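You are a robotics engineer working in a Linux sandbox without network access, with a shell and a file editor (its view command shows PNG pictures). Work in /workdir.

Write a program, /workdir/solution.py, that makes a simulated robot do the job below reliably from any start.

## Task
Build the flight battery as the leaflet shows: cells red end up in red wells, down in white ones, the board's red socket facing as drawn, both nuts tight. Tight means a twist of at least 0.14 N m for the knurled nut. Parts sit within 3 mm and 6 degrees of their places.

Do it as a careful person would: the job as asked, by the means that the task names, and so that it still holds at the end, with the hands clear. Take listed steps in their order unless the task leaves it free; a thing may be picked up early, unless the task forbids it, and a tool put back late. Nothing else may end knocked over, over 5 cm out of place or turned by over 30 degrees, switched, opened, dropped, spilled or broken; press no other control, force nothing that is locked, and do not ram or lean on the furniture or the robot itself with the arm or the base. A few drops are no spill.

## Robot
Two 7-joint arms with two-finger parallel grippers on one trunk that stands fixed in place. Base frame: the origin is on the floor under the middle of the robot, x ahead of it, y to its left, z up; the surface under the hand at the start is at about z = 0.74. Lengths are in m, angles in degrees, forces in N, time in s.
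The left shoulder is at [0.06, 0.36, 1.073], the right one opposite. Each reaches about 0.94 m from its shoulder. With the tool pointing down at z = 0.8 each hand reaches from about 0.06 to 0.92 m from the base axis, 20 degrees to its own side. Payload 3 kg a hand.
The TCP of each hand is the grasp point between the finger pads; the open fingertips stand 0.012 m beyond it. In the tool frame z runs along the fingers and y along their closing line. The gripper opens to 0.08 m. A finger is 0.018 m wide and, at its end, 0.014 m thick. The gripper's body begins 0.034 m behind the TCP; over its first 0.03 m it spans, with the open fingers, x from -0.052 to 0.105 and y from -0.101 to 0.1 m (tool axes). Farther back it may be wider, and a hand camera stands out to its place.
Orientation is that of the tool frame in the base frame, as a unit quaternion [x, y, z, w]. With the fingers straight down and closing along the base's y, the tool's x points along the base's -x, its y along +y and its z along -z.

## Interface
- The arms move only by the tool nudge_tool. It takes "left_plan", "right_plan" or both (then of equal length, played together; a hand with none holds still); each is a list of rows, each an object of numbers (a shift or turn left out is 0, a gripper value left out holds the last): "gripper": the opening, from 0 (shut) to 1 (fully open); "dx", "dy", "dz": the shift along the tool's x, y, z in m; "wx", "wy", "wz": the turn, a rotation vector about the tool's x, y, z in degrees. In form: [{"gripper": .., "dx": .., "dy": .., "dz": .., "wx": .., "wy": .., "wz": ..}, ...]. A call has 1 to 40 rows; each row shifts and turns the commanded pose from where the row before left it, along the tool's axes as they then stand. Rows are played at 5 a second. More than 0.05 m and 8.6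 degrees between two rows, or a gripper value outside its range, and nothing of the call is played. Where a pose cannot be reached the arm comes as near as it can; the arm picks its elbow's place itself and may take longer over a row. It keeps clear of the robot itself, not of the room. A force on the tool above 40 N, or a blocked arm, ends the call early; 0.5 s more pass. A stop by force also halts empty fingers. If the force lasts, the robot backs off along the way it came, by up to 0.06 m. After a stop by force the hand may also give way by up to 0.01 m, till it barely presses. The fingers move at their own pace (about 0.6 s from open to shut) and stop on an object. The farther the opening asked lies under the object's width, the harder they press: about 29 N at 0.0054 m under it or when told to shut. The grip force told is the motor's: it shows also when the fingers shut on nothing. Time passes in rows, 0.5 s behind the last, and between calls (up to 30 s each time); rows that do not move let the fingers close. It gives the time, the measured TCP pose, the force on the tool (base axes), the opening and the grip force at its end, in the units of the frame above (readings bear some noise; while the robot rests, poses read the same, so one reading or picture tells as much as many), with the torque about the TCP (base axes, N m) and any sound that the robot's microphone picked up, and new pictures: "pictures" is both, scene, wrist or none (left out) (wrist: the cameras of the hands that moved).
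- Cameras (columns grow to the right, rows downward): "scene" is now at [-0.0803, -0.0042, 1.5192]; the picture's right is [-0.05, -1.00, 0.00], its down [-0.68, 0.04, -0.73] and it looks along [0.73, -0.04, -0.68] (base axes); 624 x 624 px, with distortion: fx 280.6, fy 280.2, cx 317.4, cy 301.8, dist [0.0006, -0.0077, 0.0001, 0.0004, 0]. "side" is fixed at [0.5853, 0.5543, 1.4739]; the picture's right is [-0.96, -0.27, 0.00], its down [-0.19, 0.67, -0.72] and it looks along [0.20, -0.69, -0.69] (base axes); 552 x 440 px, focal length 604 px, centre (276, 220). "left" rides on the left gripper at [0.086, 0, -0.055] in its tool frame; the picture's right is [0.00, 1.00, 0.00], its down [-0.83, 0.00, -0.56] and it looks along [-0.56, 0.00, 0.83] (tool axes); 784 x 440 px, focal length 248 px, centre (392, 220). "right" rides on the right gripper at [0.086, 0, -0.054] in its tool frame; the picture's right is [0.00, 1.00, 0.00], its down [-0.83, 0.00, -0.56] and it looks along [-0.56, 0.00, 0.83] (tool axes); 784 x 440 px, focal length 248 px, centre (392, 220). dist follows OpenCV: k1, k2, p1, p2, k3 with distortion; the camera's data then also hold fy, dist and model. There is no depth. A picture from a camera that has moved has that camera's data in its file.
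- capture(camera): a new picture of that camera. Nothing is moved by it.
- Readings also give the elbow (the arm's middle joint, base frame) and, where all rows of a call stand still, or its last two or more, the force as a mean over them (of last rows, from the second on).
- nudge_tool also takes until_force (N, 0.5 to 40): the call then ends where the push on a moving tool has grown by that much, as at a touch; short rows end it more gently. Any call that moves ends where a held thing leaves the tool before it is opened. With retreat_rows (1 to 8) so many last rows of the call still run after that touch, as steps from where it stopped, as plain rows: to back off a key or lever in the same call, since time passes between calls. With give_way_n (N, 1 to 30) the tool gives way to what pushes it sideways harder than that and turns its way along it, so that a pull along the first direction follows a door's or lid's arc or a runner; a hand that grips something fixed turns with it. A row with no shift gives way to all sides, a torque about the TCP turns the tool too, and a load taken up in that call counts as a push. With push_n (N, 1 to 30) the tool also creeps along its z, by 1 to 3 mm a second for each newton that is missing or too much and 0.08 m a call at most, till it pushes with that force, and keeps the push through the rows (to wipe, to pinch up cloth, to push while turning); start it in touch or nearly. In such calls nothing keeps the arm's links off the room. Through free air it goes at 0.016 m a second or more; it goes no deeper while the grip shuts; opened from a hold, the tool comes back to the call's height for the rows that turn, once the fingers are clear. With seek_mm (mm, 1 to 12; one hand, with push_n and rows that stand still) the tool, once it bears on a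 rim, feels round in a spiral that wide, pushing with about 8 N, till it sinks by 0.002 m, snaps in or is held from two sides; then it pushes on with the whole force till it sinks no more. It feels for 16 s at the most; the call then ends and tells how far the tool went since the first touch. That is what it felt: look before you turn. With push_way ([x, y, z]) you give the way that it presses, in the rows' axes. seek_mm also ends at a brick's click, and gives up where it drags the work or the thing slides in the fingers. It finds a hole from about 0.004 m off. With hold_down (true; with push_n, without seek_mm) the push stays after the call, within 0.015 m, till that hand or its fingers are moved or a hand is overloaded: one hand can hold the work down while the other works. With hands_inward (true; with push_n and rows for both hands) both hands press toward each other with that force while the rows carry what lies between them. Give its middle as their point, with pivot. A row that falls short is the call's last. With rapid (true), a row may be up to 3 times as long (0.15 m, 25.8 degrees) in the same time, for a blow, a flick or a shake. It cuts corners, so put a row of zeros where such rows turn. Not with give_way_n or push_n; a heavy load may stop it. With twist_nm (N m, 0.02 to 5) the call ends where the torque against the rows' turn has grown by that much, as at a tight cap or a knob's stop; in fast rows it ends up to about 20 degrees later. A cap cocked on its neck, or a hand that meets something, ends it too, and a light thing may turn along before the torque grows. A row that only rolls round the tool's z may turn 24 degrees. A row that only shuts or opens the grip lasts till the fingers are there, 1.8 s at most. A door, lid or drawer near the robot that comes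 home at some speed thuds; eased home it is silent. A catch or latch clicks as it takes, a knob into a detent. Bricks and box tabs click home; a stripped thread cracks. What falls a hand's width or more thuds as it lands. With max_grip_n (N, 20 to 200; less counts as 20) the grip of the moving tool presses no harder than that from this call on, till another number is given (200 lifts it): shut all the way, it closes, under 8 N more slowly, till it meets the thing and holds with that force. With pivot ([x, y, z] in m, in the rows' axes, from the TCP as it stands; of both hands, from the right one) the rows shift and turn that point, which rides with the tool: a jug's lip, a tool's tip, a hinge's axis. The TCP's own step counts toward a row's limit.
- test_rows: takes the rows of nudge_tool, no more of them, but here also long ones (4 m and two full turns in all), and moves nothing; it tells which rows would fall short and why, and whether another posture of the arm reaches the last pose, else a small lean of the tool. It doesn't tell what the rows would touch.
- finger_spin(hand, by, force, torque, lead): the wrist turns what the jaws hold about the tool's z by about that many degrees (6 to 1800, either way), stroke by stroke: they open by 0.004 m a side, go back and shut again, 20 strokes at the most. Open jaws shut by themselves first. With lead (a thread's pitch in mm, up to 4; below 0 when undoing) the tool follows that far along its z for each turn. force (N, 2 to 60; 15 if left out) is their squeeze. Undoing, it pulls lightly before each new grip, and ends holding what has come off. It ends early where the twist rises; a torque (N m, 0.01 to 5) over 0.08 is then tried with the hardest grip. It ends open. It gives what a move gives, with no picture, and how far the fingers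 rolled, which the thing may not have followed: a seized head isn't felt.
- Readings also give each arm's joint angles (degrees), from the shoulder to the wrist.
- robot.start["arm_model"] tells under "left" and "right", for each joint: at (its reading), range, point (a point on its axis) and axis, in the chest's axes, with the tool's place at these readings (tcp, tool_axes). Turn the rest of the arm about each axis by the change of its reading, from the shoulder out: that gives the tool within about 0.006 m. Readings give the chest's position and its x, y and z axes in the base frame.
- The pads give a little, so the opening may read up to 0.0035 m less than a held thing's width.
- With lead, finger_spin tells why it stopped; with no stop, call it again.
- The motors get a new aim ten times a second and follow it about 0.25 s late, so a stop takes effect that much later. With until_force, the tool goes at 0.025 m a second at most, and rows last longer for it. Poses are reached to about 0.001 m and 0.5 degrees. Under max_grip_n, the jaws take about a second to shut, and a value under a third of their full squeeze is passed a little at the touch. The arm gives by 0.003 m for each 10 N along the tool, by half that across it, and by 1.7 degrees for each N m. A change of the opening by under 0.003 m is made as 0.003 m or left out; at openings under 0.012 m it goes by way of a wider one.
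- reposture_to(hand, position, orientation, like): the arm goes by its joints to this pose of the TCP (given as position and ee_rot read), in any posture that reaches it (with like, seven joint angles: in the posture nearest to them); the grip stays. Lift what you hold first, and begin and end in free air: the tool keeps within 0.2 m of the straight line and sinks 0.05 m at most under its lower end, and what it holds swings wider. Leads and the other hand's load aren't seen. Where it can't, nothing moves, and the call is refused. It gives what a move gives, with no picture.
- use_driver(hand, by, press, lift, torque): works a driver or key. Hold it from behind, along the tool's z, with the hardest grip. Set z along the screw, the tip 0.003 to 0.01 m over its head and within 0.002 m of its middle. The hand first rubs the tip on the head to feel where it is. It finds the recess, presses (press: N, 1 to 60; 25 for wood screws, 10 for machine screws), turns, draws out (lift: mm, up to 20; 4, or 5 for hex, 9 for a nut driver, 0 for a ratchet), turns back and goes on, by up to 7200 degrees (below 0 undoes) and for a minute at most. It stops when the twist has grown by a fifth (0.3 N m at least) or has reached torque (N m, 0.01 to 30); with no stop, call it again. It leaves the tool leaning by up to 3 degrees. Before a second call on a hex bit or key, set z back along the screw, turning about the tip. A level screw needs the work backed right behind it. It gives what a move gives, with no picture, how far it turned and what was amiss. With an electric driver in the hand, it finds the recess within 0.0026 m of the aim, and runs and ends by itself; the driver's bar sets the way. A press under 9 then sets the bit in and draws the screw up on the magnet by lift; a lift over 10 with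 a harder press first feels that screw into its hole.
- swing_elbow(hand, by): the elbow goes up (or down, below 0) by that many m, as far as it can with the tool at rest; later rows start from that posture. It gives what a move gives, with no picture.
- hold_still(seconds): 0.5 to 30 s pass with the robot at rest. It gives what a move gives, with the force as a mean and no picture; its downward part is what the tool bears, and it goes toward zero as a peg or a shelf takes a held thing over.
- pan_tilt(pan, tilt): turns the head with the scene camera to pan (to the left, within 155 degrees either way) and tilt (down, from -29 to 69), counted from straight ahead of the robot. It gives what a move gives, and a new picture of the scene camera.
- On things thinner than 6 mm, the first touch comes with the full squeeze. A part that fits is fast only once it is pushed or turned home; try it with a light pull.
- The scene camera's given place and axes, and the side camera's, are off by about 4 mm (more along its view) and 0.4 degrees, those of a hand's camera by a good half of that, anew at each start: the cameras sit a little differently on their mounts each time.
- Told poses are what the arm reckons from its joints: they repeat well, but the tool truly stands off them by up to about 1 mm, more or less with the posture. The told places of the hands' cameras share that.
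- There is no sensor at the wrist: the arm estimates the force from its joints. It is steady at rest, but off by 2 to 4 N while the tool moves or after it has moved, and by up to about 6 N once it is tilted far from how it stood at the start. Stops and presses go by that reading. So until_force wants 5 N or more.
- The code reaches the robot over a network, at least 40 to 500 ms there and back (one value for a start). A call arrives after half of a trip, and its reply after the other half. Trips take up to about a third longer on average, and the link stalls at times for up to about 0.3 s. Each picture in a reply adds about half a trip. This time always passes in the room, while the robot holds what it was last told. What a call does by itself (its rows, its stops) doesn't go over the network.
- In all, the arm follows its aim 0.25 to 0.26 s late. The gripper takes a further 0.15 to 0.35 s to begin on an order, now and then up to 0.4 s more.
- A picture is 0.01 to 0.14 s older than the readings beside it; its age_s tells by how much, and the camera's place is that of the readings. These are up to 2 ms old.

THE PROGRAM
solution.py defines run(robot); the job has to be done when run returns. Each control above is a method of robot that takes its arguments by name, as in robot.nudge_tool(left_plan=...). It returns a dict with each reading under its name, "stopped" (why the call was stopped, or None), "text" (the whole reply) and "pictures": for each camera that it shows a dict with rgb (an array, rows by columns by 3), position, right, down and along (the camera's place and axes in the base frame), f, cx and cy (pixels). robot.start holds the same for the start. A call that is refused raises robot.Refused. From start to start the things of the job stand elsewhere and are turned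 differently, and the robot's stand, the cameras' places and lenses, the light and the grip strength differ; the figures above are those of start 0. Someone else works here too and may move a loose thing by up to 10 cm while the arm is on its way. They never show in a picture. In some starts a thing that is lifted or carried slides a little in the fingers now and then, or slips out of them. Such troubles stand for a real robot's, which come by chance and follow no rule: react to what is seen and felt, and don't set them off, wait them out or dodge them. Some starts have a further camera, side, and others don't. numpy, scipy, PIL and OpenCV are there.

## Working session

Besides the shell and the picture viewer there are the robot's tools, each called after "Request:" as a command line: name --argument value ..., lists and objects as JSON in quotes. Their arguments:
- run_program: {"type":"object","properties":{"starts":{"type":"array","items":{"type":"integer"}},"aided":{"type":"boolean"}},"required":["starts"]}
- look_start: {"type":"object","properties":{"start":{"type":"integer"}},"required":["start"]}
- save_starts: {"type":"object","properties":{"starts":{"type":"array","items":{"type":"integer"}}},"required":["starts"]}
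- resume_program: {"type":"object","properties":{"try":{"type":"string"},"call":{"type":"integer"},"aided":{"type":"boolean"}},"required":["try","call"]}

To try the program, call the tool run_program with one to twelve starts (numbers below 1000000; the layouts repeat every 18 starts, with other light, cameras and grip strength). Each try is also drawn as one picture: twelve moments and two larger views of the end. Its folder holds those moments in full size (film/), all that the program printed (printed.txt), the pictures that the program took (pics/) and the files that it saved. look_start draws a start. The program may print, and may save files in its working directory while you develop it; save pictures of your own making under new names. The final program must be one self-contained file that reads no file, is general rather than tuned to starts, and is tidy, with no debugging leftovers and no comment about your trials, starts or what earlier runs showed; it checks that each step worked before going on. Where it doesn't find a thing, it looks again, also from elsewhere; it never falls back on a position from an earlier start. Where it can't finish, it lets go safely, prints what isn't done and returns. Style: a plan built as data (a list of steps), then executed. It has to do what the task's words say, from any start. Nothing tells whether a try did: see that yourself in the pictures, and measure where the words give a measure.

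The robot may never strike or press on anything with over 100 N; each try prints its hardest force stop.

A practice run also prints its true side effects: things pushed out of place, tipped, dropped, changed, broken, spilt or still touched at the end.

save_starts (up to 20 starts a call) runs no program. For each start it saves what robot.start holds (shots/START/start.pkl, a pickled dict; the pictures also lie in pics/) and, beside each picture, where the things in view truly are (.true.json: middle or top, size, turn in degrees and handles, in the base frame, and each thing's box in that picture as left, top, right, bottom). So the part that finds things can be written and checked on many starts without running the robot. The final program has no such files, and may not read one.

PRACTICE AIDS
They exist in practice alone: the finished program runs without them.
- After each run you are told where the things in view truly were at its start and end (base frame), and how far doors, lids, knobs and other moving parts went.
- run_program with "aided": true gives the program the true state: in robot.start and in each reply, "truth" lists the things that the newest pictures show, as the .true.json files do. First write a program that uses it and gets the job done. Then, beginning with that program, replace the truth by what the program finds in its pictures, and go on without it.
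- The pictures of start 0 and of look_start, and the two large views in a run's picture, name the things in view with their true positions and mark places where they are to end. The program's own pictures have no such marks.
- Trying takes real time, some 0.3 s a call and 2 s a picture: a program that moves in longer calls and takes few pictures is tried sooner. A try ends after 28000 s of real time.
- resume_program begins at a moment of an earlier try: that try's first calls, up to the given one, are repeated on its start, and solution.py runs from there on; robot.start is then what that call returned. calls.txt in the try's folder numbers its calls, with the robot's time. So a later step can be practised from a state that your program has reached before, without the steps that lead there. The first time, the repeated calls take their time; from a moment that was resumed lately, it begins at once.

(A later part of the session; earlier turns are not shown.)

```bash
cd /workdir; sed -n 420,445p src/g_job.py; cat src/a_geometry.py src/b_models.py
```

```text
            if self.turned[stud] >= least and all(stroke([{"wz": 3.0}] * 8, twist_nm=TWIST) for _ in range(tests)):
                break
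        else:
            raise Setback("the nut doesn't come tight")
        for hand in (turner, other(turner)):
            self.set_jaws(hand, 0.034)
            self.rise(hand)
            self.park(hand)

    def stand_clear(self):
        for hand in HANDS:
            self.park(hand)

    def let_go(self):
        """Frees both hands, setting down what they carry, and takes them out of the way."""
        for hand in sorted(HANDS, key=lambda hand: self.held[hand] is not None):
            if self.held[hand]:
                self.put_aside(hand)
            elif self.arms.tool(hand)[2, 3] < 1.0:
                self.set_jaws(hand, min(self.arms.opening(hand) + 0.006, FULL_OPENING))
                tool = self.arms.tool(hand)
                self.move(hand, tool @ shift(z=-0.05) if tool[2, 2] > -0.3 else raised(tool, 0.035), stride=0.015)
            self.park(hand)
"""Builds the flight battery: six cells, the spacer, the board and two nuts.

The parts are found with the hand cameras by fitting simple solid models to
the pictures. Poses are 4 x 4 matrices in the base frame, lengths are in
metres and angles in degrees; the sizes of models are given in millimetres.
"""
import contextlib
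import copy
import functools
import itertools
from dataclasses import dataclass, field, replace

import cv2
import numpy as np
from scipy import ndimage
from scipy.spatial.transform import Rotation

MM = 0.001
HANDS = ("left", "right")
TABLE = 0.74


# ---------------------------------------------------------------- geometry

def pose(position=(0, 0, 0), rotation=np.eye(3)):
    matrix = np.eye(4)
    matrix[:3, :3], matrix[:3, 3] = rotation, position
    return matrix


def shift(x=0.0, y=0.0, z=0.0):
    return pose((x, y, z))


def rotated(vector):
    """The turn by a rotation vector in degrees."""
    return pose(rotation=cv2.Rodrigues(np.radians(vector))[0])


def turn(axis, degrees):
    return rotated(np.eye(3)["xyz".index(axis)] * degrees)


def inverse(frame):
    return pose(-frame[:3, :3].T @ frame[:3, 3], frame[:3, :3].T)


def apply(frame, points):
    return np.asarray(points) @ frame[:3, :3].T + frame[:3, 3]


def unit(vectors):
    return vectors / np.maximum(np.linalg.norm(vectors, axis=-1, keepdims=True), 1e-12)


def wrap(degrees):
    return (degrees + 180) % 360 - 180


def heading(vector):
    return np.degrees(np.arctan2(vector[1], vector[0]))


def distance(a, b):
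    return np.linalg.norm(a[:3, 3] - b[:3, 3])


def rotation_between(a, b):
    """Rotation vector in degrees, in the axes of a, that turns a into b."""
    return Rotation.from_matrix(a[:3, :3].T @ b[:3, :3]).as_rotvec(degrees=True)


def angle_between(a, b):
    return np.linalg.norm(rotation_between(a, b))


def flat(x, y, z, yaw=0.0):
    return shift(x, y, z) @ turn("z", yaw)


def raised(frame, by):
    return shift(z=by) @ frame


def lifted(frame, level):
    return raised(frame, max(level - frame[2, 3], 0))


def downward(position, yaw=0.0, pitch=0.0):
    """Tool pose with the fingers down; a positive pitch leans them toward the camera."""
    return flat(*position, yaw) @ turn("y", 180 + pitch)


# ------------------------------------------------------------------ models

@dataclass(frozen=True)
class Solid:
    """An upright prism whose outline is a rounded rectangle, in millimetres.

    colour names what its edges are found by. Of a "body" the silhouette is
    used, of a "plate" or a "ring" the top edge, and of a "lit" top the edge
    against its shaded flank; a "hole" is a gap in that colour.
    """
    x: float
    y: float
    length: float
    width: float
    corner: float
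    low: float
    high: float
    colour: str = ""
    kind: str = "body"

    @property
    def filled(self):
        return self.kind != "hole"

    def outside(self, points):
        """Signed distance of points from the outline, seen from above."""
        inner = np.array([self.length, self.width]) / 2 - self.corner
        q = np.abs(points[..., :2] - (self.x, self.y)) - inner
        return np.linalg.norm(np.maximum(q, 0), axis=-1) + np.minimum(q.max(-1), 0) - self.corner

    def gap(self, points):
        """Signed distance of points from the solid."""
        beside = self.outside(points)
        beyond = np.maximum(self.low - points[..., 2], points[..., 2] - self.high)
        return np.hypot(beside.clip(0), beyond.clip(0)) + np.maximum(beside, beyond).clip(max=0)

    def outline(self, spacing=2.5):
        """Points around the outline and their outward normals."""
        a, b = self.length / 2 - self.corner, self.width / 2 - self.corner
        points, normals = [], []
        for quarter, (along, across) in enumerate([(b, a), (a, b)] * 2):
            out = turn("z", 90 * quarter)[:2, :2]
            count = round(2 * along / spacing)
            for t in (np.arange(count) + 0.5) / max(count, 1):
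                points.append(out @ (across + self.corner, (2 * t - 1) * along))
                normals.append(out[:, 0])
            count = max(round(self.corner * np.pi / 2 / spacing), 5) if self.corner else 0
            for t in (np.arange(count) + 0.5) / max(count, 1):
                normal = out @ (np.cos(t * np.pi / 2), np.sin(t * np.pi / 2))
                points.append(out @ (across, along) + self.corner * normal)
                normals.append(normal)
        return np.array(points) + (self.x, self.y), np.array(normals)

    def edges(self, eye):
        """Edge points as seen from the eye, their tangents, and the way out of the colour."""
        points, normals = cached_outline(self)
        facing = ((eye[:2] - points) * normals).sum(1) > 0
        outward = np.c_[normals, np.zeros(len(normals))] * (-1 if self.kind == "hole" else 1)
        tangents = np.cross((0, 0, 1), outward)
        top = np.c_[points, np.full(len(points), self.high)]
        if self.kind == "lit":
            return top[facing], tangents[facing], outward[facing]
        if self.kind != "body":
            return top, tangents, outward
        foot = np.c_[points, np.full(len(points), self.low)]
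        upper, lower = facing != (eye[2] > self.high), facing != (eye[2] < self.low)
        parts = [(top[upper], tangents[upper], outward[upper] + (0, 0, 1)),
                 (foot[lower], tangents[lower], outward[lower] - (0, 0, 1))]
        if self.length == self.width == 2 * self.corner:
            toward = eye[:2] - (self.x, self.y)
            spread = np.arccos(min(self.corner / np.linalg.norm(toward), 1))
            heights = np.arange(self.low + 1.5, self.high - 1, 2.0)
            for angle in np.radians(heading(toward)) + np.array([-spread, spread]):
                out = np.tile((np.cos(angle), np.sin(angle), 0), (len(heights), 1))
                line = out * self.corner + (self.x, self.y, 0) + np.outer(heights, (0, 0, 1))
                parts.append((line, np.tile((0, 0, 1.0), (len(heights), 1)), out))
        return tuple(np.vstack(column) for column in zip(*parts))

    def hides(self, points, eye, margin):
        """Which points lie behind or inside this solid as seen from the eye."""
        middle = np.array([self.x, self.y, (self.low + self.high) / 2])
        half = np.array([self.length, self.width, self.high - self.low]) / 2 + margin
        ray = eye - points
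        ray[np.abs(ray) < 1e-9] = 1e-9
        a, b = (middle - half - points) / ray, (middle + half - points) / ray
        enter, leave = np.minimum(a, b).max(1).clip(0), np.maximum(a, b).min(1)
        halfway = points + ray * ((enter + leave) / 2)[:, None]
        return (enter < np.minimum(leave, 1)) & (self.outside(halfway) < margin)

    def placed(self, frame):
        """The solid in another frame, in which it still stands upright and square."""
        x, y, z = np.round(apply(frame, (self.x * MM, self.y * MM, 0)) / MM, 1)
        low, high = sorted(z + np.sign(frame[2, 2]) * np.array([self.low, self.high]))
        return replace(self, x=x, y=y, low=low, high=high)

    def corners(self, margin=0.0):
        return np.array([(self.x + a * (self.length / 2 + margin), self.y + b * (self.width / 2 + margin), z)
                         for a in (-1, 1) for b in (-1, 1) for z in (self.low - margin, self.high + margin)])


cached_outline = functools.lru_cache(maxsize=None)(Solid.outline)


def disc(x, y, diameter, low, high, colour="", kind="body"):
    return Solid(x, y, diameter, diameter, diameter / 2, low, high, colour, kind)


STUDS, STUD_TOP = (-48.0, 48.0), 80.0
WELLS = {(x, y): "red" if (x == 0) == (y > 0) else "white" for y in (-17.5, 17.5) for x in (-24.0, 0.0, 24.0)}
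WELL_TOP, WELL_FLOOR = 22.6, 4.7
PLATE = 4.2             # the thickness of the base's plate and of the cell holder's
CELL_END, CELL_WIDTH = 32.5, 18.0
SPACER_SEAT, BOARD_SEAT = 60.0, 71.2
NUT_SEAT, THREAD_START, NUT_HEIGHT, NUT_WIDTH = 73.2, 77.5, 13.0, 19.7

BASE = (Solid(0, 0, 117.4, 73.4, 0, 0, PLATE, "green", "plate"), Solid(0, 0, 72, 58, 11, PLATE, 21),
        *(disc(x, y, 23.5, 21, WELL_TOP, colour, "ring") for (x, y), colour in WELLS.items()),
        *(disc(x, 0, 4, PLATE, STUD_TOP) for x in STUDS))
CELL = (disc(0, 0, 18, -32, 20.4, "blue"), disc(0, 0, 18.2, 20.4, 31.5, "red"),
        disc(0, 0, 7.4, 32.1, 32.1, "red", "hole"), disc(0, 0, 14.5, -32.2, -32.2, "blue", "hole"))
SPACER = (Solid(0, 0, 71.8, 58, 9.5, 9.8, 11.4, "amber"), Solid(0, 0, 114, 20, 8.3, 9.8, 11.4, "amber"),
          *(disc(x, y, 24, 0.6, 9.8, "amber") for x, y in WELLS),
          *(disc(x, 0, 16, 0.3, 9.8, "amber") for x in STUDS),
          *(disc(x, y, 12.3, 11.4, 11.4, "amber", "hole") for x, y in WELLS),
          *(disc(x, 0, 5.3, 11.4, 11.4, "amber", "hole") for x in STUDS))
SPACER_FROM_BELOW = (*SPACER[:2], *(disc(x, y, 24, 1.6, 9.8) for x, y in WELLS),
                     *(disc(x, 0, 16, 0.3, 9.8, "amber") for x in STUDS),
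                     *(disc(x, y, 19, 1.5, 1.5, "amber", "hole") for x, y in WELLS))
BOARD = (Solid(0, 0, 72, 57.6, 9.5, 0, 2, "green"), Solid(0, 0, 113.6, 19, 8, 0, 2, "green"),
         Solid(0, 0, 24.6, 16, 0, 2, 16.5, "amber"), Solid(0, -25.6, 19.8, 5.4, 0, 2, 8.1, "red"),
         *(disc(x, y, 6.8, 2.3, 2.3, "green", "hole") for x, y in WELLS),
         *(disc(x, 0, 5.3, 2, 2, "green", "hole") for x in STUDS))
NUT = (disc(0, 0, NUT_WIDTH, 0, NUT_HEIGHT, "white", "lit"), disc(0, 0, 4.5, 0, NUT_HEIGHT, "white", "hole"))
VEILED = (BASE[0], Solid(0, 0, 72, 58, 9, PLATE, 75), Solid(0, 0, 116, 20, 9, 60, 90))    # a pack, however full
SLEEVE = (disc(0, 0, 24, 0, 12),)     # one of the cell holder's, above its plate


@functools.lru_cache(maxsize=None)
def surface(solids):
    """Points on the faces and flanks of a model, in metres."""
    points = []
    for solid in solids:
        if solid.filled:
            rim, middle = solid.outline(4.0)[0], np.array([solid.x, solid.y])
            face = np.vstack([rim, (rim[::3] + middle) / 2, middle])
            points += [np.c_[face, np.full(len(face), z)] for z in (solid.low, solid.high)]
            points += [np.c_[rim, np.full(len(rim), z)][::3] for z in np.arange(solid.low + 9, solid.high - 4, 9)]
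    return np.vstack(points) * MM


def lowest(solids, frame):
    return min(apply(frame, solid.corners() * MM)[:, 2].min() for solid in solids)


def clearance(solids, frame, points):
    """How near the points come to a model."""
    local = apply(inverse(frame), points) / MM
    local = local[(np.abs(local[:, :2]) < 150).all(1)]
    return min(solid.gap(local).min(initial=100) for solid in solids if solid.filled) * MM


@dataclass(frozen=True)
class Grip:
    """One way to take a resting part; the measures are in millimetres."""
    tips: float         # the height of the fingertips above the part's foot
    yaws: tuple
    opening: float
    width: float
    x: float = 0.0
    y: float = 0.0
    cost: float = 0.0
    makeshift: bool = False     # whether it only serves to take the part elsewhere
    pitches: tuple = (0, -8, -16, -24, -32, -40, 8, 16)


@dataclass(frozen=True, eq=False)
class Rest:
    """One way in which a part can rest on the table."""
    name: str
    solids: tuple       # the part's model
    top: tuple          # what it looks like from above
    period: int         # the turn after which it looks the same; 0 if it is round
    grips: tuple
    lie: np.ndarray = field(default_factory=pose)   # the model's frame over its foot


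def around_the_middle(tips):
    """Grips on the spacer or the board that leave its middle to the other hand."""
    across = (Grip(tips, (0, 180), 72, 58, x, makeshift=True) for x in (-26, 26))
    along = (Grip(tips, (yaw,), 80, 72, 0, y, 6, True) for yaw, y in ((90, -24.5), (270, 24.5)))
    return *across, *along


ALL_ROUND = tuple(range(0, 360, 15))
BY_THE_TOP = (Grip(46, ALL_ROUND, 28, CELL_WIDTH),)
BY_AN_END = tuple(Grip(tips, (yaw,), opening, CELL_WIDTH, x, 0, cost) for yaw, x in ((0, -21), (180, 21))
                  for tips, opening, cost in ((3, 36, 0), (5.5, 27, 4)))
ANYHOW = (*(Grip(5, (0, 180), 26, CELL_WIDTH, x, 0, 0, True) for x in (-30, -14, -7, 0, 7, 14, 30)),
          *(Grip(tips, (90, 270), 75, 2 * CELL_END, 0, 0, tips, True) for tips in (4, 8)))
LYING = Rest("cell", CELL, (Solid(-6, 0, 53, 18, 0, 0, 10, "blue"), Solid(26.5, 0, 12, 18, 0, 0, 10, "red")), 360,
             BY_AN_END + ANYHOW, shift(z=CELL_WIDTH / 2 * MM) @ turn("y", 90))
OVERTURNED = (
    Rest("spacer", SPACER_FROM_BELOW, SPACER[:2], 180, around_the_middle(2.5),
         shift(z=11.4 * MM) @ turn("x", 180)),
    Rest("board", BOARD, tuple(replace(solid, high=16.5) for solid in BOARD[:2]), 180, around_the_middle(10),
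         shift(z=16.5 * MM) @ turn("x", 180)),
)
RESTS = (
    Rest("base", BASE, BASE, 360, tuple(Grip(48, ALL_ROUND, 28, 4, x) for x in STUDS)),
    Rest("cell", CELL, (disc(0, 0, 18, 0, 65, "red"), disc(0, 0, 7, 0, 65, "red", "hole")), 0,
         BY_THE_TOP, shift(z=CELL_END * MM)),
    Rest("cell", CELL, (disc(0, 0, 18, 0, 65, "blue"), disc(0, 0, 13, 0, 65, "blue", "hole")), 0,
         BY_THE_TOP, shift(z=CELL_END * MM) @ turn("x", 180)),
    LYING,
    Rest("spacer", SPACER, SPACER[:2], 180,
         (Grip(2.5, (0, 180), 72, 58), Grip(2, (90,), 80, 72, 0, -24.5, 6), Grip(2, (270,), 80, 72, 0, 24.5, 6))),
    Rest("board", BOARD, BOARD[:4], 360, (Grip(5, (90, 270), 38, 24), Grip(10, (0, 180), 30, 16, cost=3))),
    Rest("nut", NUT, (), 0, (Grip(3.5, ALL_ROUND, 34, NUT_WIDTH),)),
)
ON_RIM = Rest("nut", NUT, (Solid(1.5, 0, 10, 15, 0, 0, 17, "white"), Solid(-5, 0, 3.2, 5, 0, 0, 17, "white")), 360,
              tuple(Grip(4, (yaw,), opening, NUT_WIDTH, 4, 0, cost, True, (pitch,))
                    for yaw, pitch in ((180, -24), (0, 45)) for opening, cost in ((38, 0), (27, 4))),
              shift(-NUT_HEIGHT / 2 * MM, 0, NUT_WIDTH / 2 * MM) @ turn("y", 90))
CATCHES = {     # how the other hand takes a part over; the tips are counted from the model's origin
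    "cell": Grip(CELL_END - 19, tuple(range(0, 360, 10)), 40, CELL_WIDTH),
    "spacer": Grip(2.5, (0, 180), 74, 58),
    "board": Grip(10, (0, 180), 34, 16),
}
KIT = {"base": 1, "cell": 6, "spacer": 1, "board": 1, "nut": 2}


def finger_solids(opening):
    """The fingers in the tool's frame."""
    half = opening / MM / 2
    return tuple(Solid(0, side * (half + thick / 2), 18, thick, 0, low, high)
                 for side in (-1, 1) for thick, low, high in ((14, -9, 12), (20, -21, -9), (27, -34, -21)))


HAND_BODY = (Solid(0, 0, 54, 202, 10, -100, -34), Solid(-40, 0, 24, 32, 0, -87, -42),
             Solid(91, 0, 34, 30, 0, -100, -49), Solid(50, 0, 50, 40, 0, -100, -60), disc(0, 0, 110, -290, -100))
```

```bash
cd /workdir; cat src/d_bench.py src/e_arms.py
```

```text
# ------------------------------------------------------------------- bench

WINDOW, GRID = (0.40, 1.14, -0.62, 0.54), 0.005
REACH = (0.40, 0.94, -0.62, 0.54)
HEAP_HEIGHT, LEAFLET_HEIGHT, LEAFLET_SLOPE = 0.016, 0.27, 2.75
SEEN, WELL_SEEN = 0.45, 0.65        # qualities of a fit
FAR_REACHES, NEAR_REACHES = (6, 4, 3, 2, 2), (9, 6, 4, 2, 2)
NEARBY = [shift(x * MM, y * MM) for x, y in ((0, 0), (5, 0), (-5, 0), (0, 5), (0, -5))]


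@dataclass(eq=False)
class Part:
    """A part of the kit, as it was last seen."""
    rest: Rest
    pose: np.ndarray        # in the base frame, or in the tool's while it is held
    quality: float = 1.0    # how well it was seen
    askew: bool = False     # whether it leans on something

    @property
    def name(self):
        return self.rest.name

    @property
    def solids(self):
        return self.rest.solids

    @property
    def foot(self):
        return self.pose @ inverse(self.rest.lie)


def nearest_rest(name, frame):
    """The rest that a part in this pose comes nearest to, and the pose rolled to suit it if the part is round."""
    if name in ("cell", "nut"):
        axis = frame[:3, 2]
        frame = flat(*frame[:3, 3], heading(axis)) @ turn("y", np.degrees(np.arccos(axis[2].clip(-1, 1))))
    rests = (rest for rest in RESTS + OVERTURNED if rest.name == name)
    rest = max(rests, key=lambda rest: frame[2, :3] @ rest.lie[2, :3])
    foot = frame @ inverse(rest.lie)
    return rest, frame if rest.period else foot @ turn("z", -heading(foot[:3, 0])) @ rest.lie


def easiest_rest(part):
    """The rest that a held part is nearest to while the fingers point down."""
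    return nearest_rest(part.name, turn("y", 180) @ part.pose)[0]


def sighting(views, guess, others, reaches):
    """A part as the views nearest to it show it, if it is about where it is guessed to be."""
    upright = np.abs(guess.rest.lie[2, :3])
    spread = (4, 4, 4, 6, 6, 6) if guess.askew else (*(4 - 3.7 * upright), *(0.01 + 6 * upright))
    facing = [view for view in views if view.within(view.project(guess.pose[:3, 3]))]
    nearest, start = sorted(facing, key=lambda view: distance(view.eye, guess.pose))[:3], guess.pose
    if not nearest:
        return replace(guess, quality=0.0)
    if guess.askew:
        start = fit(nearest, guess.solids, start, (6, 6, 6, 10, 10, 10), others, (12, 9, 6, 4)).pose
    fits = sorted((fit([view], guess.solids, start, spread, others, reaches) for view in nearest),
                  key=lambda result: -result.quality)
    seen = replace(guess, pose=fits[0].pose, quality=np.mean([result.quality for result in fits[:2]]))
    if seen.askew:
        seen.rest, seen.pose = nearest_rest(seen.name, seen.pose)
        seen.pose = raised(seen.pose, max(TABLE - lowest(seen.solids, seen.pose), 0))
        seen.quality -= 0.1     # the freer fit has to be plainly the better one
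    return seen


def best_of(parts):
    return max(parts, key=lambda part: part.quality)


def square_edges(corners):
    """The rectangle that suits a convex outline: each side's outward normal, and how far out it lies."""
    sides = (np.roll(corners, 1, 0) - corners) @ (1, 1j)
    yaw = np.angle((np.abs(sides) * np.exp(4j * np.angle(sides))).sum(), deg=True) / 4
    normals = np.array([turn("z", yaw + by)[:2, 0] for by in (0, 90, 180, 270)])
    return normals, (corners @ normals.T).max(0)


class Bench:
    """What is known of the table and of the things on it."""

    def __init__(self):
        self.parts = []         # all that rest on the table, the pack among them
        self.pack = None        # the base, with all that is built onto it
        self.built = []         # the seats that are filled
        self.tried = []         # the poses at which parts were to be grasped in the present step
        self.grid = table_grid(WINDOW, GRID)
        self.heights = np.zeros(self.grid.shape[:2])    # of the things that are no parts
        self.top = np.ones(self.grid.shape[:2], bool)   # the stretch of table that the kit lies on
        self.normals, self.edges = square_edges(1.15 * np.array([(1, 0), (0, 1), (-1, 0), (0, -1)]))
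        self.sleeves = []
        self.mapped = False

    @staticmethod
    def at(layer, points):
        index = ((points[..., :2] - WINDOW[::2]) / GRID).round().astype(int).clip(0, np.array(layer.shape) - 1)
        return layer[index[..., 0], index[..., 1]]

    def inland(self, point):
        """How far a point is from each of the table's edges."""
        return self.edges - self.normals @ point[:2]

    def named(self, name):
        return [part for part in self.parts if part.name == name]

    def wanted(self, name):
        """How many such parts are not built in yet."""
        return KIT[name] - sum(seat.name == name for seat in self.built)

    def missing(self):
        return [name for name in KIT if len(self.named(name)) < self.wanted(name)]

    def fill(self, seat, filled=True):
        """Notes whether a seat holds its part."""
        self.built = [each for each in self.built if each is not seat] + [seat] * filled
        solids = sum((each.solids for each in self.built), BASE)
        self.pack.rest = replace(self.pack.rest, solids=solids, top=solids)

    def things(self, *but):
        """The models of the resting parts with their poses."""
        return [(part.solids, part.pose) for part in self.parts if part not in but]

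    def built_in(self, seats):
        """The models of the parts on these seats, with the pack's pose."""
        return [(seat.solids, self.pack.pose) for seat in seats]

    def obstacles(self, *but):
        """Points on the resting parts and on all that is no part."""
        heaps = (self.grid + self.heights[..., None] * (0, 0, 1))[::2, ::2][self.heights[::2, ::2] > 0]
        things = self.things(*but) + [(SLEEVE, foot) for foot in self.sleeves]
        return np.vstack([heaps, *(apply(frame, surface(solids)) for solids, frame in things)])

    def footprint(self, things):
        """How far each grid point is from the things, seen from above."""
        taken = np.zeros(self.grid.shape[:2], np.uint8)
        for solids, frame in things:
            cells = ((apply(frame, surface(solids))[:, :2] - WINDOW[::2]) / GRID).round().astype(np.int32)
            cv2.fillConvexPoly(taken, cv2.convexHull(cells[:, ::-1].copy()), 1)
        return ndimage.distance_transform_edt(taken == 0) * GRID if things else np.ones(taken.shape)

    def free_space(self, *but):
        """How far each grid point is from the parts, from all that is no part and from the table's edge."""
        return np.minimum(self.footprint(self.things(*but)),
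                          GRID * ndimage.distance_transform_edt(self.top & (self.heights == 0)))

    def on_pack(self, frame, margin=0.0):
        """Whether a place is over the pack's plate, or within the margin around it."""
        local = apply(inverse(self.pack.pose), frame[:3, 3]) / MM
        return self.pack in self.parts and BASE[0].outside(local) * MM < margin

    def inside_pack(self, part):
        return clearance(self.pack.solids, self.pack.pose, apply(part.pose, surface(part.solids))) < -5 * MM

    def resting(self, rest, foot):
        """A part that rests flat at this place, on the table or on the plate that is there."""
        if rest.name == "base" or not self.mapped:
            on_plate = rest.name == "cell"
        else:
            on_plate = self.at(self.heights, foot[:3, 3]) > 0 or self.on_pack(foot)
        foot = flat(*foot[:2, 3], TABLE + on_plate * PLATE * MM, heading(foot[:3, 0]))
        return Part(rest, foot @ rest.lie, askew=rest is LYING)

    def look_for(self, part, view):
        """A resting part as a close view shows it: at its place, else near it, else leaning there."""
        others = self.things(part)
        if part.rest is ON_RIM:     # it shows well only from straight above
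            return part
        if part is self.pack:
            return self.look_for_pack([view], others, NEAR_REACHES)
        guesses = [self.resting(part.rest, part.foot)] + [part] * part.askew
        seen = best_of(sighting([view], guess, others, NEAR_REACHES) for guess in guesses)
        if seen.quality < WELL_SEEN:
            seen = best_of(sighting([view], replace(guess, pose=by @ guess.pose), others, NEAR_REACHES)
                           for guess in guesses for by in NEARBY)
        if seen.quality < WELL_SEEN:
            seen = best_of([seen, sighting([view], replace(seen, askew=True), others, NEAR_REACHES)])
        return seen

    def look_for_pack(self, views, others, reaches):
        """The pack as the views show it: at its place, else farther off, and by its plate if it is covered."""
        pack, veiled = self.pack, replace(self.pack.rest, solids=VEILED, top=VEILED, period=180)
        seen = sighting(views, self.resting(pack.rest, pack.pose), others, reaches)
        if seen.quality < WELL_SEEN:
            window = np.repeat(pack.pose[:2, 3], 2) + (-0.2, 0.2, -0.2, 0.2)
            for foot in [by @ pack.pose for by in NEARBY] + scan(views, veiled, window, lambda points: True, 3):
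                foot = foot @ turn("z", 180 * (foot[:3, 0] @ pack.pose[:3, 0] < 0))
                whole, plate = (sighting(views, self.resting(rest, foot), others, reaches)
                                for rest in (pack.rest, veiled))
                seen = best_of([seen, whole, Part(pack.rest, plate.pose, min(plate.quality - 0.2, SEEN + 0.03))])
        return seen

    def read(self, views):
        """Finds the parts anew, and maps the table unless that is done."""
        regions = [plain_regions(view) for view in views]
        bare, seen = np.any([(known * plain > 0.5, known > 0) for plain, known in (
            view.from_above(np.sign(numbers), self.grid) for view, numbers in zip(views, regions))], 0)
        likely = (ndimage.distance_transform_edt(~bare) * GRID < 0.055) & ndimage.binary_dilation(~bare)
        if self.mapped:
            likely = self.heights < 0.04
        self.parts = []
        for name in KIT:
            self.parts += self.find(views, name, likely)
            if not self.parts:
                return
            self.pack = self.parts[0]
        if not self.mapped:
            self.map_table(views, regions, seen & ~bare)

    def find(self, views, name, likely):
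        """The parts of this name: those that rest flat and, if they are too few, those that lean or lie higher."""
        wanted, others = self.wanted(name), self.things(*self.parts[1:])
        if name == "base" and self.built:
            return self.best([self.look_for_pack(views, others, FAR_REACHES)])
        rests = [rest for rest in RESTS if rest.name == name]
        taken = self.built_in(self.built) if name == "cell" and self.mapped else others
        allowed = functools.partial(self.at, likely & (self.footprint(taken) > 0))
        guesses = [self.resting(rest, foot) for rest in rests if wanted
                   for foot in scan(views, rest, WINDOW, allowed, wanted + 2, (name == "cell") * 2 * MM)]
        found = [sighting(views, guess, others, FAR_REACHES) for guess in guesses]
        if name == "nut":       # a speck on the table can pass for the hole alone
            found = [part for part in found if part.quality > 0.7]
        trusted = sum(self.trust(part) > WELL_SEEN for part in self.best(found))
        if self.mapped and name != "base" and trusted < wanted:
            found += self.strays(views, rests[0], likely & self.top, others)
        return self.best(found)[:wanted]

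    def strays(self, views, rest, likely, others):
        """Parts that have come to rest on other things or in an odd way."""
        found = []
        if rest.name == "cell":
            frames = leaning_cells(views, WINDOW, functools.partial(self.at, likely), self.wanted("cell") + 3,
                                   self.things())
            guesses = [Part(*nearest_rest("cell", frame), askew=True) for frame in frames]
        else:
            if rest.name == "nut":
                free, masked = self.free_space(), [view.behind(self.things()) for view in views]
                found = [Part(ON_RIM, foot @ ON_RIM.lie, SEEN + score / 2)
                         for foot, score in nuts_on_rims(masked, REACH, functools.partial(self.at, free > 0))]
                screwed_on = self.built_in(seat for seat in self.built if seat.thread)
                likely = likely & (free == 0) & (self.footprint(screwed_on) > 0)
            allowed = functools.partial(self.at, likely)
            feet = functools.partial(scan, views, window=WINDOW, allowed=allowed, most=2)
            overturned = [way for way in OVERTURNED if way.name == rest.name]
            guesses = [self.resting(way, foot) for way in overturned for foot in feet(way)]
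            guesses += [Part(way, foot @ way.lie, askew=True) for way in (rest, *overturned)
                        for level in (5, 12, 22, 45, 73) for foot in feet(way, level=level * MM)]
        found += [sighting(views, guess, others, NEAR_REACHES) for guess in guesses]
        return [part for part in found if part.rest not in OVERTURNED or not self.inside_pack(part)]

    def trust(self, part):
        """How well a part was seen, less something for each vain attempt to take it from there."""
        return part.quality - 0.08 * sum(distance(tool, part.pose) < 0.03 for tool in self.tried)

    def best(self, sightings):
        """The good sightings, one for each place, the most trusted first."""
        kept = []
        for part in sorted(sightings, key=lambda part: -part.quality):
            if part.quality > SEEN and all(distance(part.pose, rival.pose) > 0.017 for rival in kept):
                kept.append(part)
        return sorted(kept, key=self.trust, reverse=True)

    def map_table(self, views, regions, covered):
        """Finds the table's edges and the heights of what covers it.

        That is the holder where cells stand; anything else is taken for a heap as steep as a leaflet.
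        """
        ring = apply(self.pack.pose, [turn("z", yaw)[:3, 0] * 0.09 for yaw in range(0, 360, 2)])
        votes = np.zeros(self.grid.shape[:2])
        for view, numbers in zip(views, regions):
            around, known = view.from_above(numbers, ring[None])
            around = around[(known > 0) & (around > 0)].round().astype(int)
            if len(around):
                table = (numbers == np.bincount(around).argmax()).astype(np.float32)
                votes += np.prod(view.from_above(table, self.grid), 0)
        hull = cv2.convexHull(cv2.findNonZero((votes > 1.5).astype(np.uint8)))
        self.top = cv2.fillConvexPoly(np.zeros(votes.shape, np.uint8), hull, 1) > 0
        self.normals, self.edges = square_edges(hull[:, 0, ::-1] * GRID + WINDOW[::2])
        cells = self.named("cell")
        self.sleeves = [cell.foot for cell in cells]
        group = tuple(disc(*cell.pose[:2, 3] / MM, CELL_WIDTH, 0, 0) for cell in cells)
        from_cells = self.footprint([(group, pose())] if cells else [])
        covered = ndimage.binary_opening(covered & (self.footprint(self.things(*cells)) > 0.012), np.ones((6, 6)))
        heaps = covered & (from_cells > 0.03)
        slopes = LEAFLET_SLOPE * GRID * (ndimage.distance_transform_edt(heaps) - 1)
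        self.heights = np.where(heaps, slopes.clip(HEAP_HEIGHT, LEAFLET_HEIGHT), (from_cells < 0.013) * PLATE * MM)


# -------------------------------------------------------------------- arms

SIDE = {"left": 1, "right": -1}
FULL_OPENING = 0.08
STILL = {"dz": 0.0}
PLAIN_POSTURE = [0, 12, 0, 105, 0, 62, 0]


class Setback(Exception):
    """A step went wrong in a way that another attempt may mend."""


def other(hand):
    return "right" if hand == "left" else "left"


def shoulder(hand):
    return np.array([0.06, 0.36 * SIDE[hand], 1.073])


def lean_and_yaw(hand, tool):
    """A tool's lean from straight down, as a rotation vector, and its yaw as the wrist winds to it."""
    x, y, z = tool[:3, 2]
    lean = unit(np.array([y, -x, 0])) * np.degrees(np.arctan2(np.hypot(x, y), -z))
    upright = (rotated(-lean) @ tool)[:3, 0]
    middle = unwound_yaw(hand, tool[:3, 3])
    return lean, middle + wrap(heading(-upright) - middle)


def unwound_yaw(hand, position):
    """The yaw at which the wrist is in the middle of its range."""
    return heading(position - shoulder(hand)) - 45 * SIDE[hand]


def poses_between(hand, start, end, stride):
    """Tool poses along the straight way, close enough together to be rows."""
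    (lean, yaw), (last_lean, last_yaw) = lean_and_yaw(hand, start), lean_and_yaw(hand, end)
    angle = np.linalg.norm(last_lean - lean) + abs(last_yaw - yaw)
    count = int(max(distance(start, end) / stride, angle / 8)) + 1
    return [pose(start[:3, 3] + t * (end[:3, 3] - start[:3, 3])) @ rotated(lean + t * (last_lean - lean))
            @ downward((0, 0, 0), yaw + t * (last_yaw - yaw)) for t in np.arange(1, count + 1) / count]


def row(start, end):
    """The row of nudge_tool that leads from one pose to the next."""
    values = *apply(inverse(start), end[:3, 3]), *rotation_between(start, end)
    return dict(zip(("dx", "dy", "dz", "wx", "wy", "wz"), map(float, values)))


def jaws(opening):
    return {"gripper": opening / FULL_OPENING}


class Arms:
    """Both arms with their cameras, as the latest reply tells them."""

    def __init__(self, robot):
        self.robot, self.reply = robot, robot.start
        self.mounts, self.balances, self.calibrated = {}, {}, set()
        for hand in HANDS:
            picture = robot.start["pictures"][hand]
            axes = np.column_stack([picture[axis] for axis in ("right", "down", "along")])
            self.mounts[hand] = inverse(self.tool(hand)) @ pose(picture["position"], axes)

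    def tool(self, hand):
        return pose(self.reply[f"{hand}_position"], Rotation.from_quat(self.reply[f"{hand}_ee_rot"]).as_matrix())

    def opening(self, hand):
        return self.reply[f"{hand}_gripper_width"]

    def view(self, hand):
        """The picture that came with the latest reply."""
        return View(self.reply["pictures"][hand], self.tool(hand), self.mounts[hand],
                    self.opening(hand), self.balances.get(hand, np.ones(3)))

    def calibrate(self):
        """Learns from the latest pictures where the cameras really sit and what they make of the grey table."""
        for hand in HANDS:
            view = self.view(hand)
            if hand not in self.balances:
                colours, known = view.from_above(view.rgb, table_grid((0.58, 0.82, -0.3, 0.2), 0.01))
                grey = np.median(colours[known > 0], axis=0)
                self.balances[hand] = grey.mean() / grey
            if hand not in self.calibrated and (mount := true_mount(view)) is not None:
                self.mounts[hand] = mount
                self.calibrated.add(hand)

    def twisted(self, hand):
        """Whether the arm has worked itself into an awkward posture."""
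        joints = self.reply[f"{hand}_joint angles"]
        return abs(joints[2]) > 35 or joints[1] < -10

    def unwind(self, hand, tool):
        """Takes the tool to this pose by the joints, into a plain posture, if that can be done."""
        with contextlib.suppress(self.robot.Refused):
            self.reply = self.robot.reposture_to(hand=hand, position=tool[:3, 3].tolist(), like=PLAIN_POSTURE,
                                                 orientation=Rotation.from_matrix(tool[:3, :3]).as_quat().tolist())

    def rows(self, hand, way, stride=0.04):
        """The rows that lead from where the tool stands through the poses of the way."""
        poses = [self.tool(hand)]
        for end in way:
            poses += poses_between(hand, poses[-1], end, stride)
        return [row(a, b) for a, b in itertools.pairwise(poses)]

    def play(self, plans, look=False, **options):
        """Plays each hand's rows; tells whether they were stopped."""
        length = max(map(len, plans.values())) + look
        for first in range(0, length, 40):
            last = min(first + 40, length)
            self.reply = self.robot.nudge_tool(
                **{f"{hand}_plan": (rows + [STILL] * length)[first:last] for hand, rows in plans.items()},
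                pictures="wrist" if look and last == length else "none", **options)
            if self.reply["stopped"]:
                return True
        return False
```

```bash
cd /workdir; cat src/f_planning.py; ls runs | tail -30; cat dev/n.sh; cat dev/crop.py
```

```text
# ---------------------------------------------------------------- planning

WORK_SPOT = np.array([0.63, 0.0])
HOVER = TABLE + 0.11        # the height of an empty hand that looks at a part
INLAND = 0.09               # how far from the table's edges a part is handled, where there is a choice
ELBOW_ROOM = 0.045          # how far from the built pack a part has to lie to be taken without brushing it
HANDOVER = 50               # the cost of having to pass a cell to the other hand
MAKESHIFT = 200             # the cost of having to set a part down and take it anew


@dataclass(frozen=True, eq=False)
class Seat:
    """Where a part is to go, in the pack's frame."""
    name: str
    place: np.ndarray
    turns: tuple    # the turns about its upright axis that will do
    entry: float    # how far above its place it first meets something, in millimetres
    thread: float = 0.0     # how far it is then screwed down

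    @property
    def model(self):
        return nearest_rest(self.name, self.place)[0].solids

    @property
    def solids(self):
        """What the part adds to the pack's model; a nut may be anywhere on the thread."""
        model = (disc(0, 0, NUT_WIDTH, -self.thread, NUT_HEIGHT),) if self.thread else self.model
        return tuple(solid.placed(self.place) for solid in model)


@dataclass(frozen=True, eq=False)
class Grasp:
    """A grip on a certain part, by a certain hand at a certain angle."""
    hand: str
    part: Part
    grip: Grip
    yaw: float
    pitch: float

    @property
    def tool(self):
        height = self.grip.tips * MM + tips_below(self.pitch)
        return self.part.foot @ downward((self.grip.x * MM, self.grip.y * MM, height), self.yaw, self.pitch)

    @property
    def poised(self):
        """Where the hand looks at the part before it comes down on it."""
        tool = self.tool
        return pose(self.part.foot[:3, 2] * max(HOVER - tool[2, 3], 0.05)) @ tool

    @property
    def in_hand(self):
        return inverse(self.tool) @ self.part.pose


def tips_below(pitch):
    """How far the fingertips reach below the TCP."""
    return 0.012 * np.cos(np.radians(pitch)) + 0.009 * np.sin(np.radians(abs(pitch)))


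def strain(hand, tool):
    """How hard a pose is for the arm: about 0 if it is easy, infinite if it is out of reach."""
    back = shoulder(hand) - apply(tool, (0, 0, -0.207))
    spare = 0.719 - np.linalg.norm(back - 0.088 * unit(back - (back @ tool[:3, 2]) * tool[:3, 2]))
    wound = abs(lean_and_yaw(hand, tool)[1] - unwound_yaw(hand, tool[:3, 3]))
    if spare < 0.008 or wound > 152:
        return np.inf
    stretch = max(0.04 - spare, 0) * 60 + max(0.016 - spare, 0) * 1500
    return stretch + (wound / 120) ** 4 + max(-tool[1, 3] * SIDE[hand], 0) * 5


def room(tool, opening, obstacles):
    """How far the hand stays from the obstacles, and its body from the table."""
    fingers = finger_solids(round(opening, 3))
    if lowest(fingers, tool) < TABLE + MM:
        return -np.inf
    return min(clearance(fingers + HAND_BODY, tool, obstacles), lowest(HAND_BODY, tool) - TABLE)


def pose_cost(hand, tool, opening, obstacles, least):
    """How hard and how cramped a pose is; infinite if it is out of reach or leaves less than the least room."""
    cost = strain(hand, tool)
    if np.isinf(cost):
        return cost
    gap = room(tool, opening, obstacles)
    return cost + max(0.012 - gap, 0) * 400 if gap >= least else np.inf


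def best_placing(hand, part, in_hand, width, place, turns, obstacles):
    """The least costly way to put a held part in its place: its cost and the part's pose."""
    centre = flat(*place[:3, 3], heading(place[:3, 0]))
    closing = (inverse(centre) @ place @ inverse(in_hand))[:3, 1]
    square = 0 if part.name not in ("cell", "nut") or abs(place[2, 2]) < 0.5 else 90 - heading(closing)
    poses = [centre @ turn("z", square + yaw) @ inverse(centre) @ place for yaw in turns]
    return min(((pose_cost(hand, final @ inverse(in_hand), width + 0.003, obstacles, -0.001), final)
                for final in poses), key=lambda option: option[0])


def handovers_needed(in_hand, place):
    """How often a held cell has to change hands until its free end is the one that goes down."""
    if in_hand[:3, 2] @ in_hand[:3, 3] * place[2, 2] > 0:
        return 1
    return 0 if abs(in_hand[2, 2]) > 0.6 else 2


def grasps(part, obstacles, least=0.002):
    """The grasps of a part that leave the hand so much room, with their costs, the best first."""
    options = []
    for hand, grip in itertools.product(HANDS, part.rest.grips):
        for pitch, yaw in itertools.product(grip.pitches, grip.yaws):
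            grasp = Grasp(hand, part, grip, yaw, pitch)
            cost = pose_cost(hand, grasp.tool, grip.opening * MM, obstacles, least)
            if cost < np.inf and max(strain(hand, lifted(grasp.tool, HOVER)), strain(hand, grasp.poised)) < np.inf:
                options.append((cost + abs(pitch) / 8 + grip.cost + MAKESHIFT * grip.makeshift, grasp))
    return sorted(options, key=lambda option: option[0])


def best_grasp(bench, parts, place, turns):
    """The best way to take one of the parts for this place, unlike those already tried; None if there is none.

    If no grasp will do for the place, any is given by which the part can be taken elsewhere.
    """
    best, least = None, np.inf
    for margin in (0.002, 0.0, -0.003):
        for part in parts:
            obstacles = bench.obstacles(part)
            for cost, grasp in grasps(part, obstacles, margin):
                if cost >= least:
                    break
                cost += 15 * sum(distance(tool, grasp.tool) < 0.02 and angle_between(tool, grasp.tool) < 25
                                 for tool in bench.tried)
                if not grasp.grip.makeshift:
                    changes = handovers_needed(grasp.in_hand, place) if part.name == "cell" else 0
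                    cost += HANDOVER * changes or min(MAKESHIFT, best_placing(
                        grasp.hand, part, grasp.in_hand, grasp.grip.width * MM, place, turns, obstacles)[0])
                if cost < least and all(room(tool, grasp.grip.opening * MM, obstacles) >= margin
                                        for tool in poses_between(grasp.hand, grasp.poised, grasp.tool, 0.008)):
                    best, least = grasp, cost
        if best:
            return best
    return None


def spot_cost(bench, frame, askew):
    """How ill a place on the table is suited to work there."""
    too_far, at_edge = max(frame[0, 3] - 0.71, 0), max(INLAND - bench.inland(frame[:3, 3]).min(), 0)
    return 20 * np.linalg.norm(frame[:2, 3] - WORK_SPOT) + 80 * too_far + 120 * at_edge + askew / 20


def free_places(bench, part, yaws):
    """Poses on the table in which the part has room, with their costs, the best first."""
    space, options = bench.free_space(part), []
    outline = apply(part.rest.lie, surface(part.solids[:2])[::3])
    for (x, y, _), yaw in itertools.product(table_grid((0.51, 0.78, -0.24, 0.25), 0.015).reshape(-1, 3), yaws):
        foot = flat(x, y, TABLE, yaw)
        gap = bench.at(space, apply(foot, outline)).min()
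        if gap > 0.012:
            cost = spot_cost(bench, foot, abs(yaw - 90)) + max(0.05 - gap, 0) * 60
            options.append((cost, foot @ part.rest.lie))
    return sorted(options, key=lambda option: option[0])


def nut_turner(pack, stud):
    """The hand for the nut on this stud, and the yaw at which its camera points away from the pack."""
    outward = pack[:3, 0] * np.sign(stud)
    return "left" if outward[1] > 0 else "right", heading(-outward)


def over_nut(pack, stud, yaw, pitch=0.0):
    """The tool's pose with the fingers around the nut on this stud, just clear of the board."""
    return downward(apply(pack, (stud * MM, 0, (NUT_SEAT + 2.5) * MM + tips_below(pitch))), yaw, pitch)


def work_cost(pack, obstacles, takings):
    """How much a pack standing there would hinder the work on its nuts and the taking of the flat parts."""
    cost = 0.0
    for stud in STUDS:
        hand, yaw = nut_turner(pack, stud)
        middle = unwound_yaw(hand, pack[:3, 3])
        tools = [over_nut(pack, stud, middle + by) for by in (-120, -40, 40, 120)]
        tools.append(over_nut(pack, stud, yaw, -45))
        cost += np.mean([pose_cost(hand, tool, 0.03, obstacles, 0.008) for tool in tools])
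    block = apply(pack, surface((Solid(0, 0, 114, 58, 15, 40, STUD_TOP),)))
    for options in takings:
        least = options[0][0] + 20
        for price, grasp in options:
            if price < least:
                least = min(least, price + max(0.025 - clearance(HAND_BODY, grasp.tool, block), 0) * 400)
        cost += least - options[0][0]
    return cost


def work_spot(bench):
    """The pose in which the pack is best built; None if there is no room for it."""
    base, best, least = bench.pack, None, np.inf
    takings = [grasps(part, bench.obstacles(base, part))[:20]
               for part in bench.parts if part.name not in ("base", "cell")]
    obstacles, askew = bench.obstacles(base), abs(heading(base.pose[:3, 0]) % 180 - 90)
    options = [(spot_cost(bench, base.pose, askew) - 1.5, base.pose)] if askew < 30 else []
    for cost, pack in options + free_places(bench, base, (90, 75, 105, 60, 120))[:150]:
        if cost < least:
            cost += work_cost(pack, obstacles, filter(None, takings))
            if cost < least:
                best, least = pack, cost
    return best


def handover_poses(bench, giver, part):
    """Both hands' poses at which a held part, its axis level, goes from one to the other and so is turned over."""
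    hands, catch, in_hand = (giver, other(giver)), CATCHES[part.name], part.pose
    free_end = np.sign(in_hand[:3, 2] @ in_hand[:3, 3] if part.name == "cell" else in_hand[2, 2])
    reach = catch.tips * MM + tips_below(0)
    options = []
    for roll, yaw in itertools.product(range(0, 360, 10), catch.yaws):
        level = turn("x", 90 * SIDE[giver] * free_end) @ turn("z", roll)
        options.append((level @ inverse(in_hand),
                        level @ turn("x", 90 - 90 * free_end) @ downward((catch.x * MM, 0, reach), yaw)))

    def oddness(tools):
        angles = [lean_and_yaw(hand, shift(*WORK_SPOT, 1.0) @ tool) for hand, tool in zip(hands, tools)]
        return sum(np.linalg.norm(lean) + abs(yaw) / 2 for lean, yaw in angles)

    about_middle, obstacles, space = min(options, key=oddness), bench.obstacles(), bench.free_space()
    best, least = None, np.inf
    for point in table_grid((0.52, 0.7, -0.16, 0.17), 0.04).reshape(-1, 3):
        tools = [pose(point + (0, 0, 0.21)) @ tool for tool in about_middle]
        cost = sum(pose_cost(hand, tool, catch.opening * MM, obstacles, 0.015) for hand, tool in zip(hands, tools))
        cost -= 40 * min(bench.at(space, point), 0.1)
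        if cost < least:
            best, least = tools, cost
    return best


def parking(bench, hand):
    """Where an idle hand waits: off to its side, and short of the wall that may stand behind the table."""
    spots = np.linspace((0.64, 0.46, 1.07), (0.45, 0.36, 1.07), 9) * (1, SIDE[hand], 1)
    far = bench.normals[:, 0] > 0.35
    return downward(next((spot for spot in spots if bench.inland(spot)[far].min() > 0.13), spots[-1]))


def turning_point(bench, up, over, loaded):
    """A place on the robot's side of a way where the hand may turn; a load is kept well over the table."""
    a, b = up[:3, 3], over[:3, 3]
    least = np.minimum(bench.inland(a), bench.inland(b)).clip(max=INLAND) - MM
    points = np.linspace((min(a[0], b[0]) - 0.08, *(a + b)[1:] / 2), (a + b) / 2, 12)
    return next(point for point in points if not loaded or all(bench.inland(point) > least))


def route(bench, hand, start, goal, opening, load):
    """The lowest way up, across and down that leaves the hand and its load room; None if there is none."""
    obstacles = bench.obstacles()

    def clear(tool):
        if load:
            frame = tool @ load.pose
            if min(clearance(load.solids, frame, obstacles), lowest(load.solids, frame) - TABLE) < 0.01:
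                return False
        return room(tool, opening, obstacles) > 0.01

    for level in TABLE + np.array((0.07, 0.09, 0.11, 0.13, 0.16, 0.2, 0.26, 0.34)):
        up, over = lifted(start, level), lifted(goal, level)
        nearer = turning_point(bench, up, over, load is not None)
        for turning in ([], [pose(up[:3, 3], over[:3, :3])], [pose(over[:3, 3], up[:3, :3])],
                        [pose(nearer, up[:3, :3]), pose(nearer, over[:3, :3])]):
            way = [up, *turning, over]
            if all(strain(hand, tool) < np.inf for tool in turning) and clear(up) and clear(over) and all(
                    clear(tool) for a, b in itertools.pairwise(way) for tool in poses_between(hand, a, b, 0.015)):
                return [*way, goal]
    return None
051_start155
051_start156
051_start157
051_start158
051_start159
051_start160
052_start161
052_start162
052_start163
052_start164
052_start165
052_start166
052_start167
052_start168
052_start169
052_start172
052_start173
052_start190
053_start170
053_start171
053_start174
053_start175
053_start176
053_start177
053_start178
053_start179
053_start180
053_start181
053_start182
053_start183
#!/bin/sh
awk -v a=$2 -v b=$3 '$1>=a && $1<=b' /workdir/runs/$1/notes.txt | grep -v "guarded . free" | cut -c1-${4:-180}
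"""crop.py RUN call[:hand] ... : crops round the pack (or the middle) of the hand pictures"""
from st import *
run=sys.argv[1]; R=data(run)[0]; ims=[]
for a in sys.argv[2:]:
    i,_,hs=a.partition(':'); i=int(i)
    for h in HANDS:
        if h in R[i]['pictures'] and (not hs or h[0]==hs):
            prev=[s for s in data(run)[1] if s['i']<=i]; j=job_at(run,i,prev[-1] if prev else None); v=j.arms.view(h)
            uv=v.project(apply(j.bench.pack.pose,surface(BASE)))
            lo=np.maximum(uv.min(0)-25,0).astype(int); hi=np.minimum(uv.max(0)+25,(784,404)).astype(int)
            im=v.rgb[lo[1]:hi[1],lo[0]:hi[0]].clip(0,255).astype(np.uint8); k=min(440/im.shape[1],440/im.shape[0])
            im=cv2.resize(im,None,fx=k,fy=k,interpolation=cv2.INTER_CUBIC); cv2.putText(im,'%d%s'%(i,h[0]),(4,18),0,0.6,(255,255,0),2); ims.append(im)
sheet(ims)
```

```bash
cd /workdir; cat runs/053_start183/printed.txt | head -30; dev/n.sh 053_start183 66 100 220; echo; cat runs/053_start175/printed.txt | head
```

```text
83 cell red end down in the well at (-24, 17.5): the cell doesn't go home
85 cell red end down in the well at (-24, 17.5): the cell slipped out of the left hand
126 cell red end down in the well at (24, 17.5): the fingers missed the cell
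394 The flight battery is built.
  66   measure l cell q0.71 n67/6 [11.3  0.1 26. ] moved [ 0.1 -0.1 -0.3] [ 0.  -0.1  0. ] z 868.4 
  66   locate base q0.76 n308/1  [ 705.7 -120.6  740.4] y104.9 t[ 0. -0.] moved [ 0.2 -0.6 -0.7] 
  68   measure l cell q0.55 n21/6 [12.4  0.1 26.7] moved [1.1 0.  0.7] [ 6.4 -1.9  0. ] z 799.8 
  68   locate base q0.70 n285/1  [ 705.2 -119.7  741.1] y105.0 t[ 0. -0.] moved [-0.5  0.9  0.7] 
  69    guarded l stop off [ 0.5  0.4 17.9] F [1.8, -0.9, 1.0]
  70   measure l cell q0.58 n22/6 [13.1  0.  27.4] moved [ 0.7 -0.   0.7] [ 0.3  0.  -0. ] z 801.3 
  70   locate base q0.66 n259/1  [ 705.3 -119.5  741. ] y105.0 t[ 0. -0.] moved [ 0.   0.2 -0.1] 
  71    guarded l stop off [-0.2  1.  17.4] F [3.5, -0.6, 1.0]
  72   measure l cell q0.64 n25/6 [13.2 -0.  27.4] moved [ 0.1 -0.1  0. ] [ 0.2 -0.1  0. ] z 801.9 
  72   locate base q0.66 n261/1  [ 705.2 -119.3  740.9] y105.2 t[ 0. -0.] moved [-0.   0.2 -0.1] 
  73    guarded l stop off [ 0.   0.3 18.6] F [2.7, -1.4, 0.0]
  74   measure l cell q0.54 n21/6 [13.3  0.  27.2] moved [ 0.1  0.  -0.2] [ 0.1  0.1 -0. ] z 802.0 
  74   locate base q0.65 n256/1  [ 705.3 -119.3  741. ] y105.1 t[ 0. -0.] moved [ 0.1 -0.   0.1] 
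  75    guarded l stop off [ 0.   0.3 17.4] F [3.0, 0.6, 1.0]
  76   measure l cell q0.59 n23/6 [13.4 -0.  27.3] moved [ 0.1 -0.   0. ] [ 0.1 -0.3  0. ] z 802.1 
  76   locate base q0.67 n265/1  [ 705.3 -119.4  740.9] y105.1 t[ 0. -0.] moved [ 0.  -0.1 -0.1] 
  77    guarded l stop off [ 0.5  0.2 19.2] F [2.5, -2.0, 1.4]
  78   measure l cell q0.58 n22/6 [13.5 -0.  27.2] moved [ 0.1  0.  -0.1] [ 0.1 -0.1  0. ] z 801.6 
  78   locate base q0.88 n29/15  [ 705.5 -119.5  740.8] y105.1 t[ 0. -0.] moved [ 0.2 -0.1 -0.1] 
  79    guarded l stop off [-0.4  0.1 19.3] F [3.6, -1.4, 1.8]
  80   measure l cell q0.56 n22/6 [13.5 -0.1 27.2] moved [-0.  -0.1  0. ] [ 0.  0. -0.] z 802.0 
  80   locate base q0.67 n261/1  [ 705.3 -119.7  741. ] y105.1 t[ 0. -0.] moved [-0.2 -0.1  0.2] 
  81    guarded l stop off [ 0.1  0.8 19.3] F [2.6, -2.3, -0.2]
  82   measure l cell q0.56 n22/6 [13.5 -0.  27.2] moved [ 0.1  0.  -0. ] [-0. -0.  0.] z 802.0 
  82   locate base q0.66 n261/1  [ 705.4 -119.6  741.1] y104.9 t[ 0. -0.] moved [0.1 0.1 0.1] 
  83    guarded l stop off [-0.2 -0.  16.9] F [3.4, -3.8, 0.1]
  83 PRINT cell red end down in the well at (-24, 17.5): the cell doesn't go home
  85 PRINT cell red end down in the well at (-24, 17.5): the cell slipped out of the left hand
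  93  survey missing [] ba0(705 -120 740 0.83) ce1(827 111 777 0.80) ce3~(631 -63 750 0.71) sp4(814 -315 740 0.88) bo5(735 22 740 0.92) nu6(617 -196 740 1.00) nu6(660 -261 740 1.00)
  95   locate base q0.74 n446/1  [ 704.6 -120.2  740.3] y105.0 t[0. 0.] moved [-0.3  0.2  0.3] 
  95   seated cell False q0.00 n0/2 [0. 0. 0.]
  98   locate cell q0.77 n92/1  [826.8 110.9 776.6] y-0.0 t[0. 0.] moved [ 0.1 -0.  -0. ] 
  98  grasp left cell 1 x 0.0 w 18.0 tips 46 yaw 345 pitch -8

22 cell red end up in the well at (-24, -17.5): the cell slipped out of the left hand
41 cell red end up in the well at (-24, -17.5): the fingers met something on their way to the cell
72 cell red end up in the well at (24, -17.5): the cell slipped out of the left hand
92 cell red end up in the well at (0, 17.5): the fingers met something on their way to the cell
392 The flight battery is built.
```

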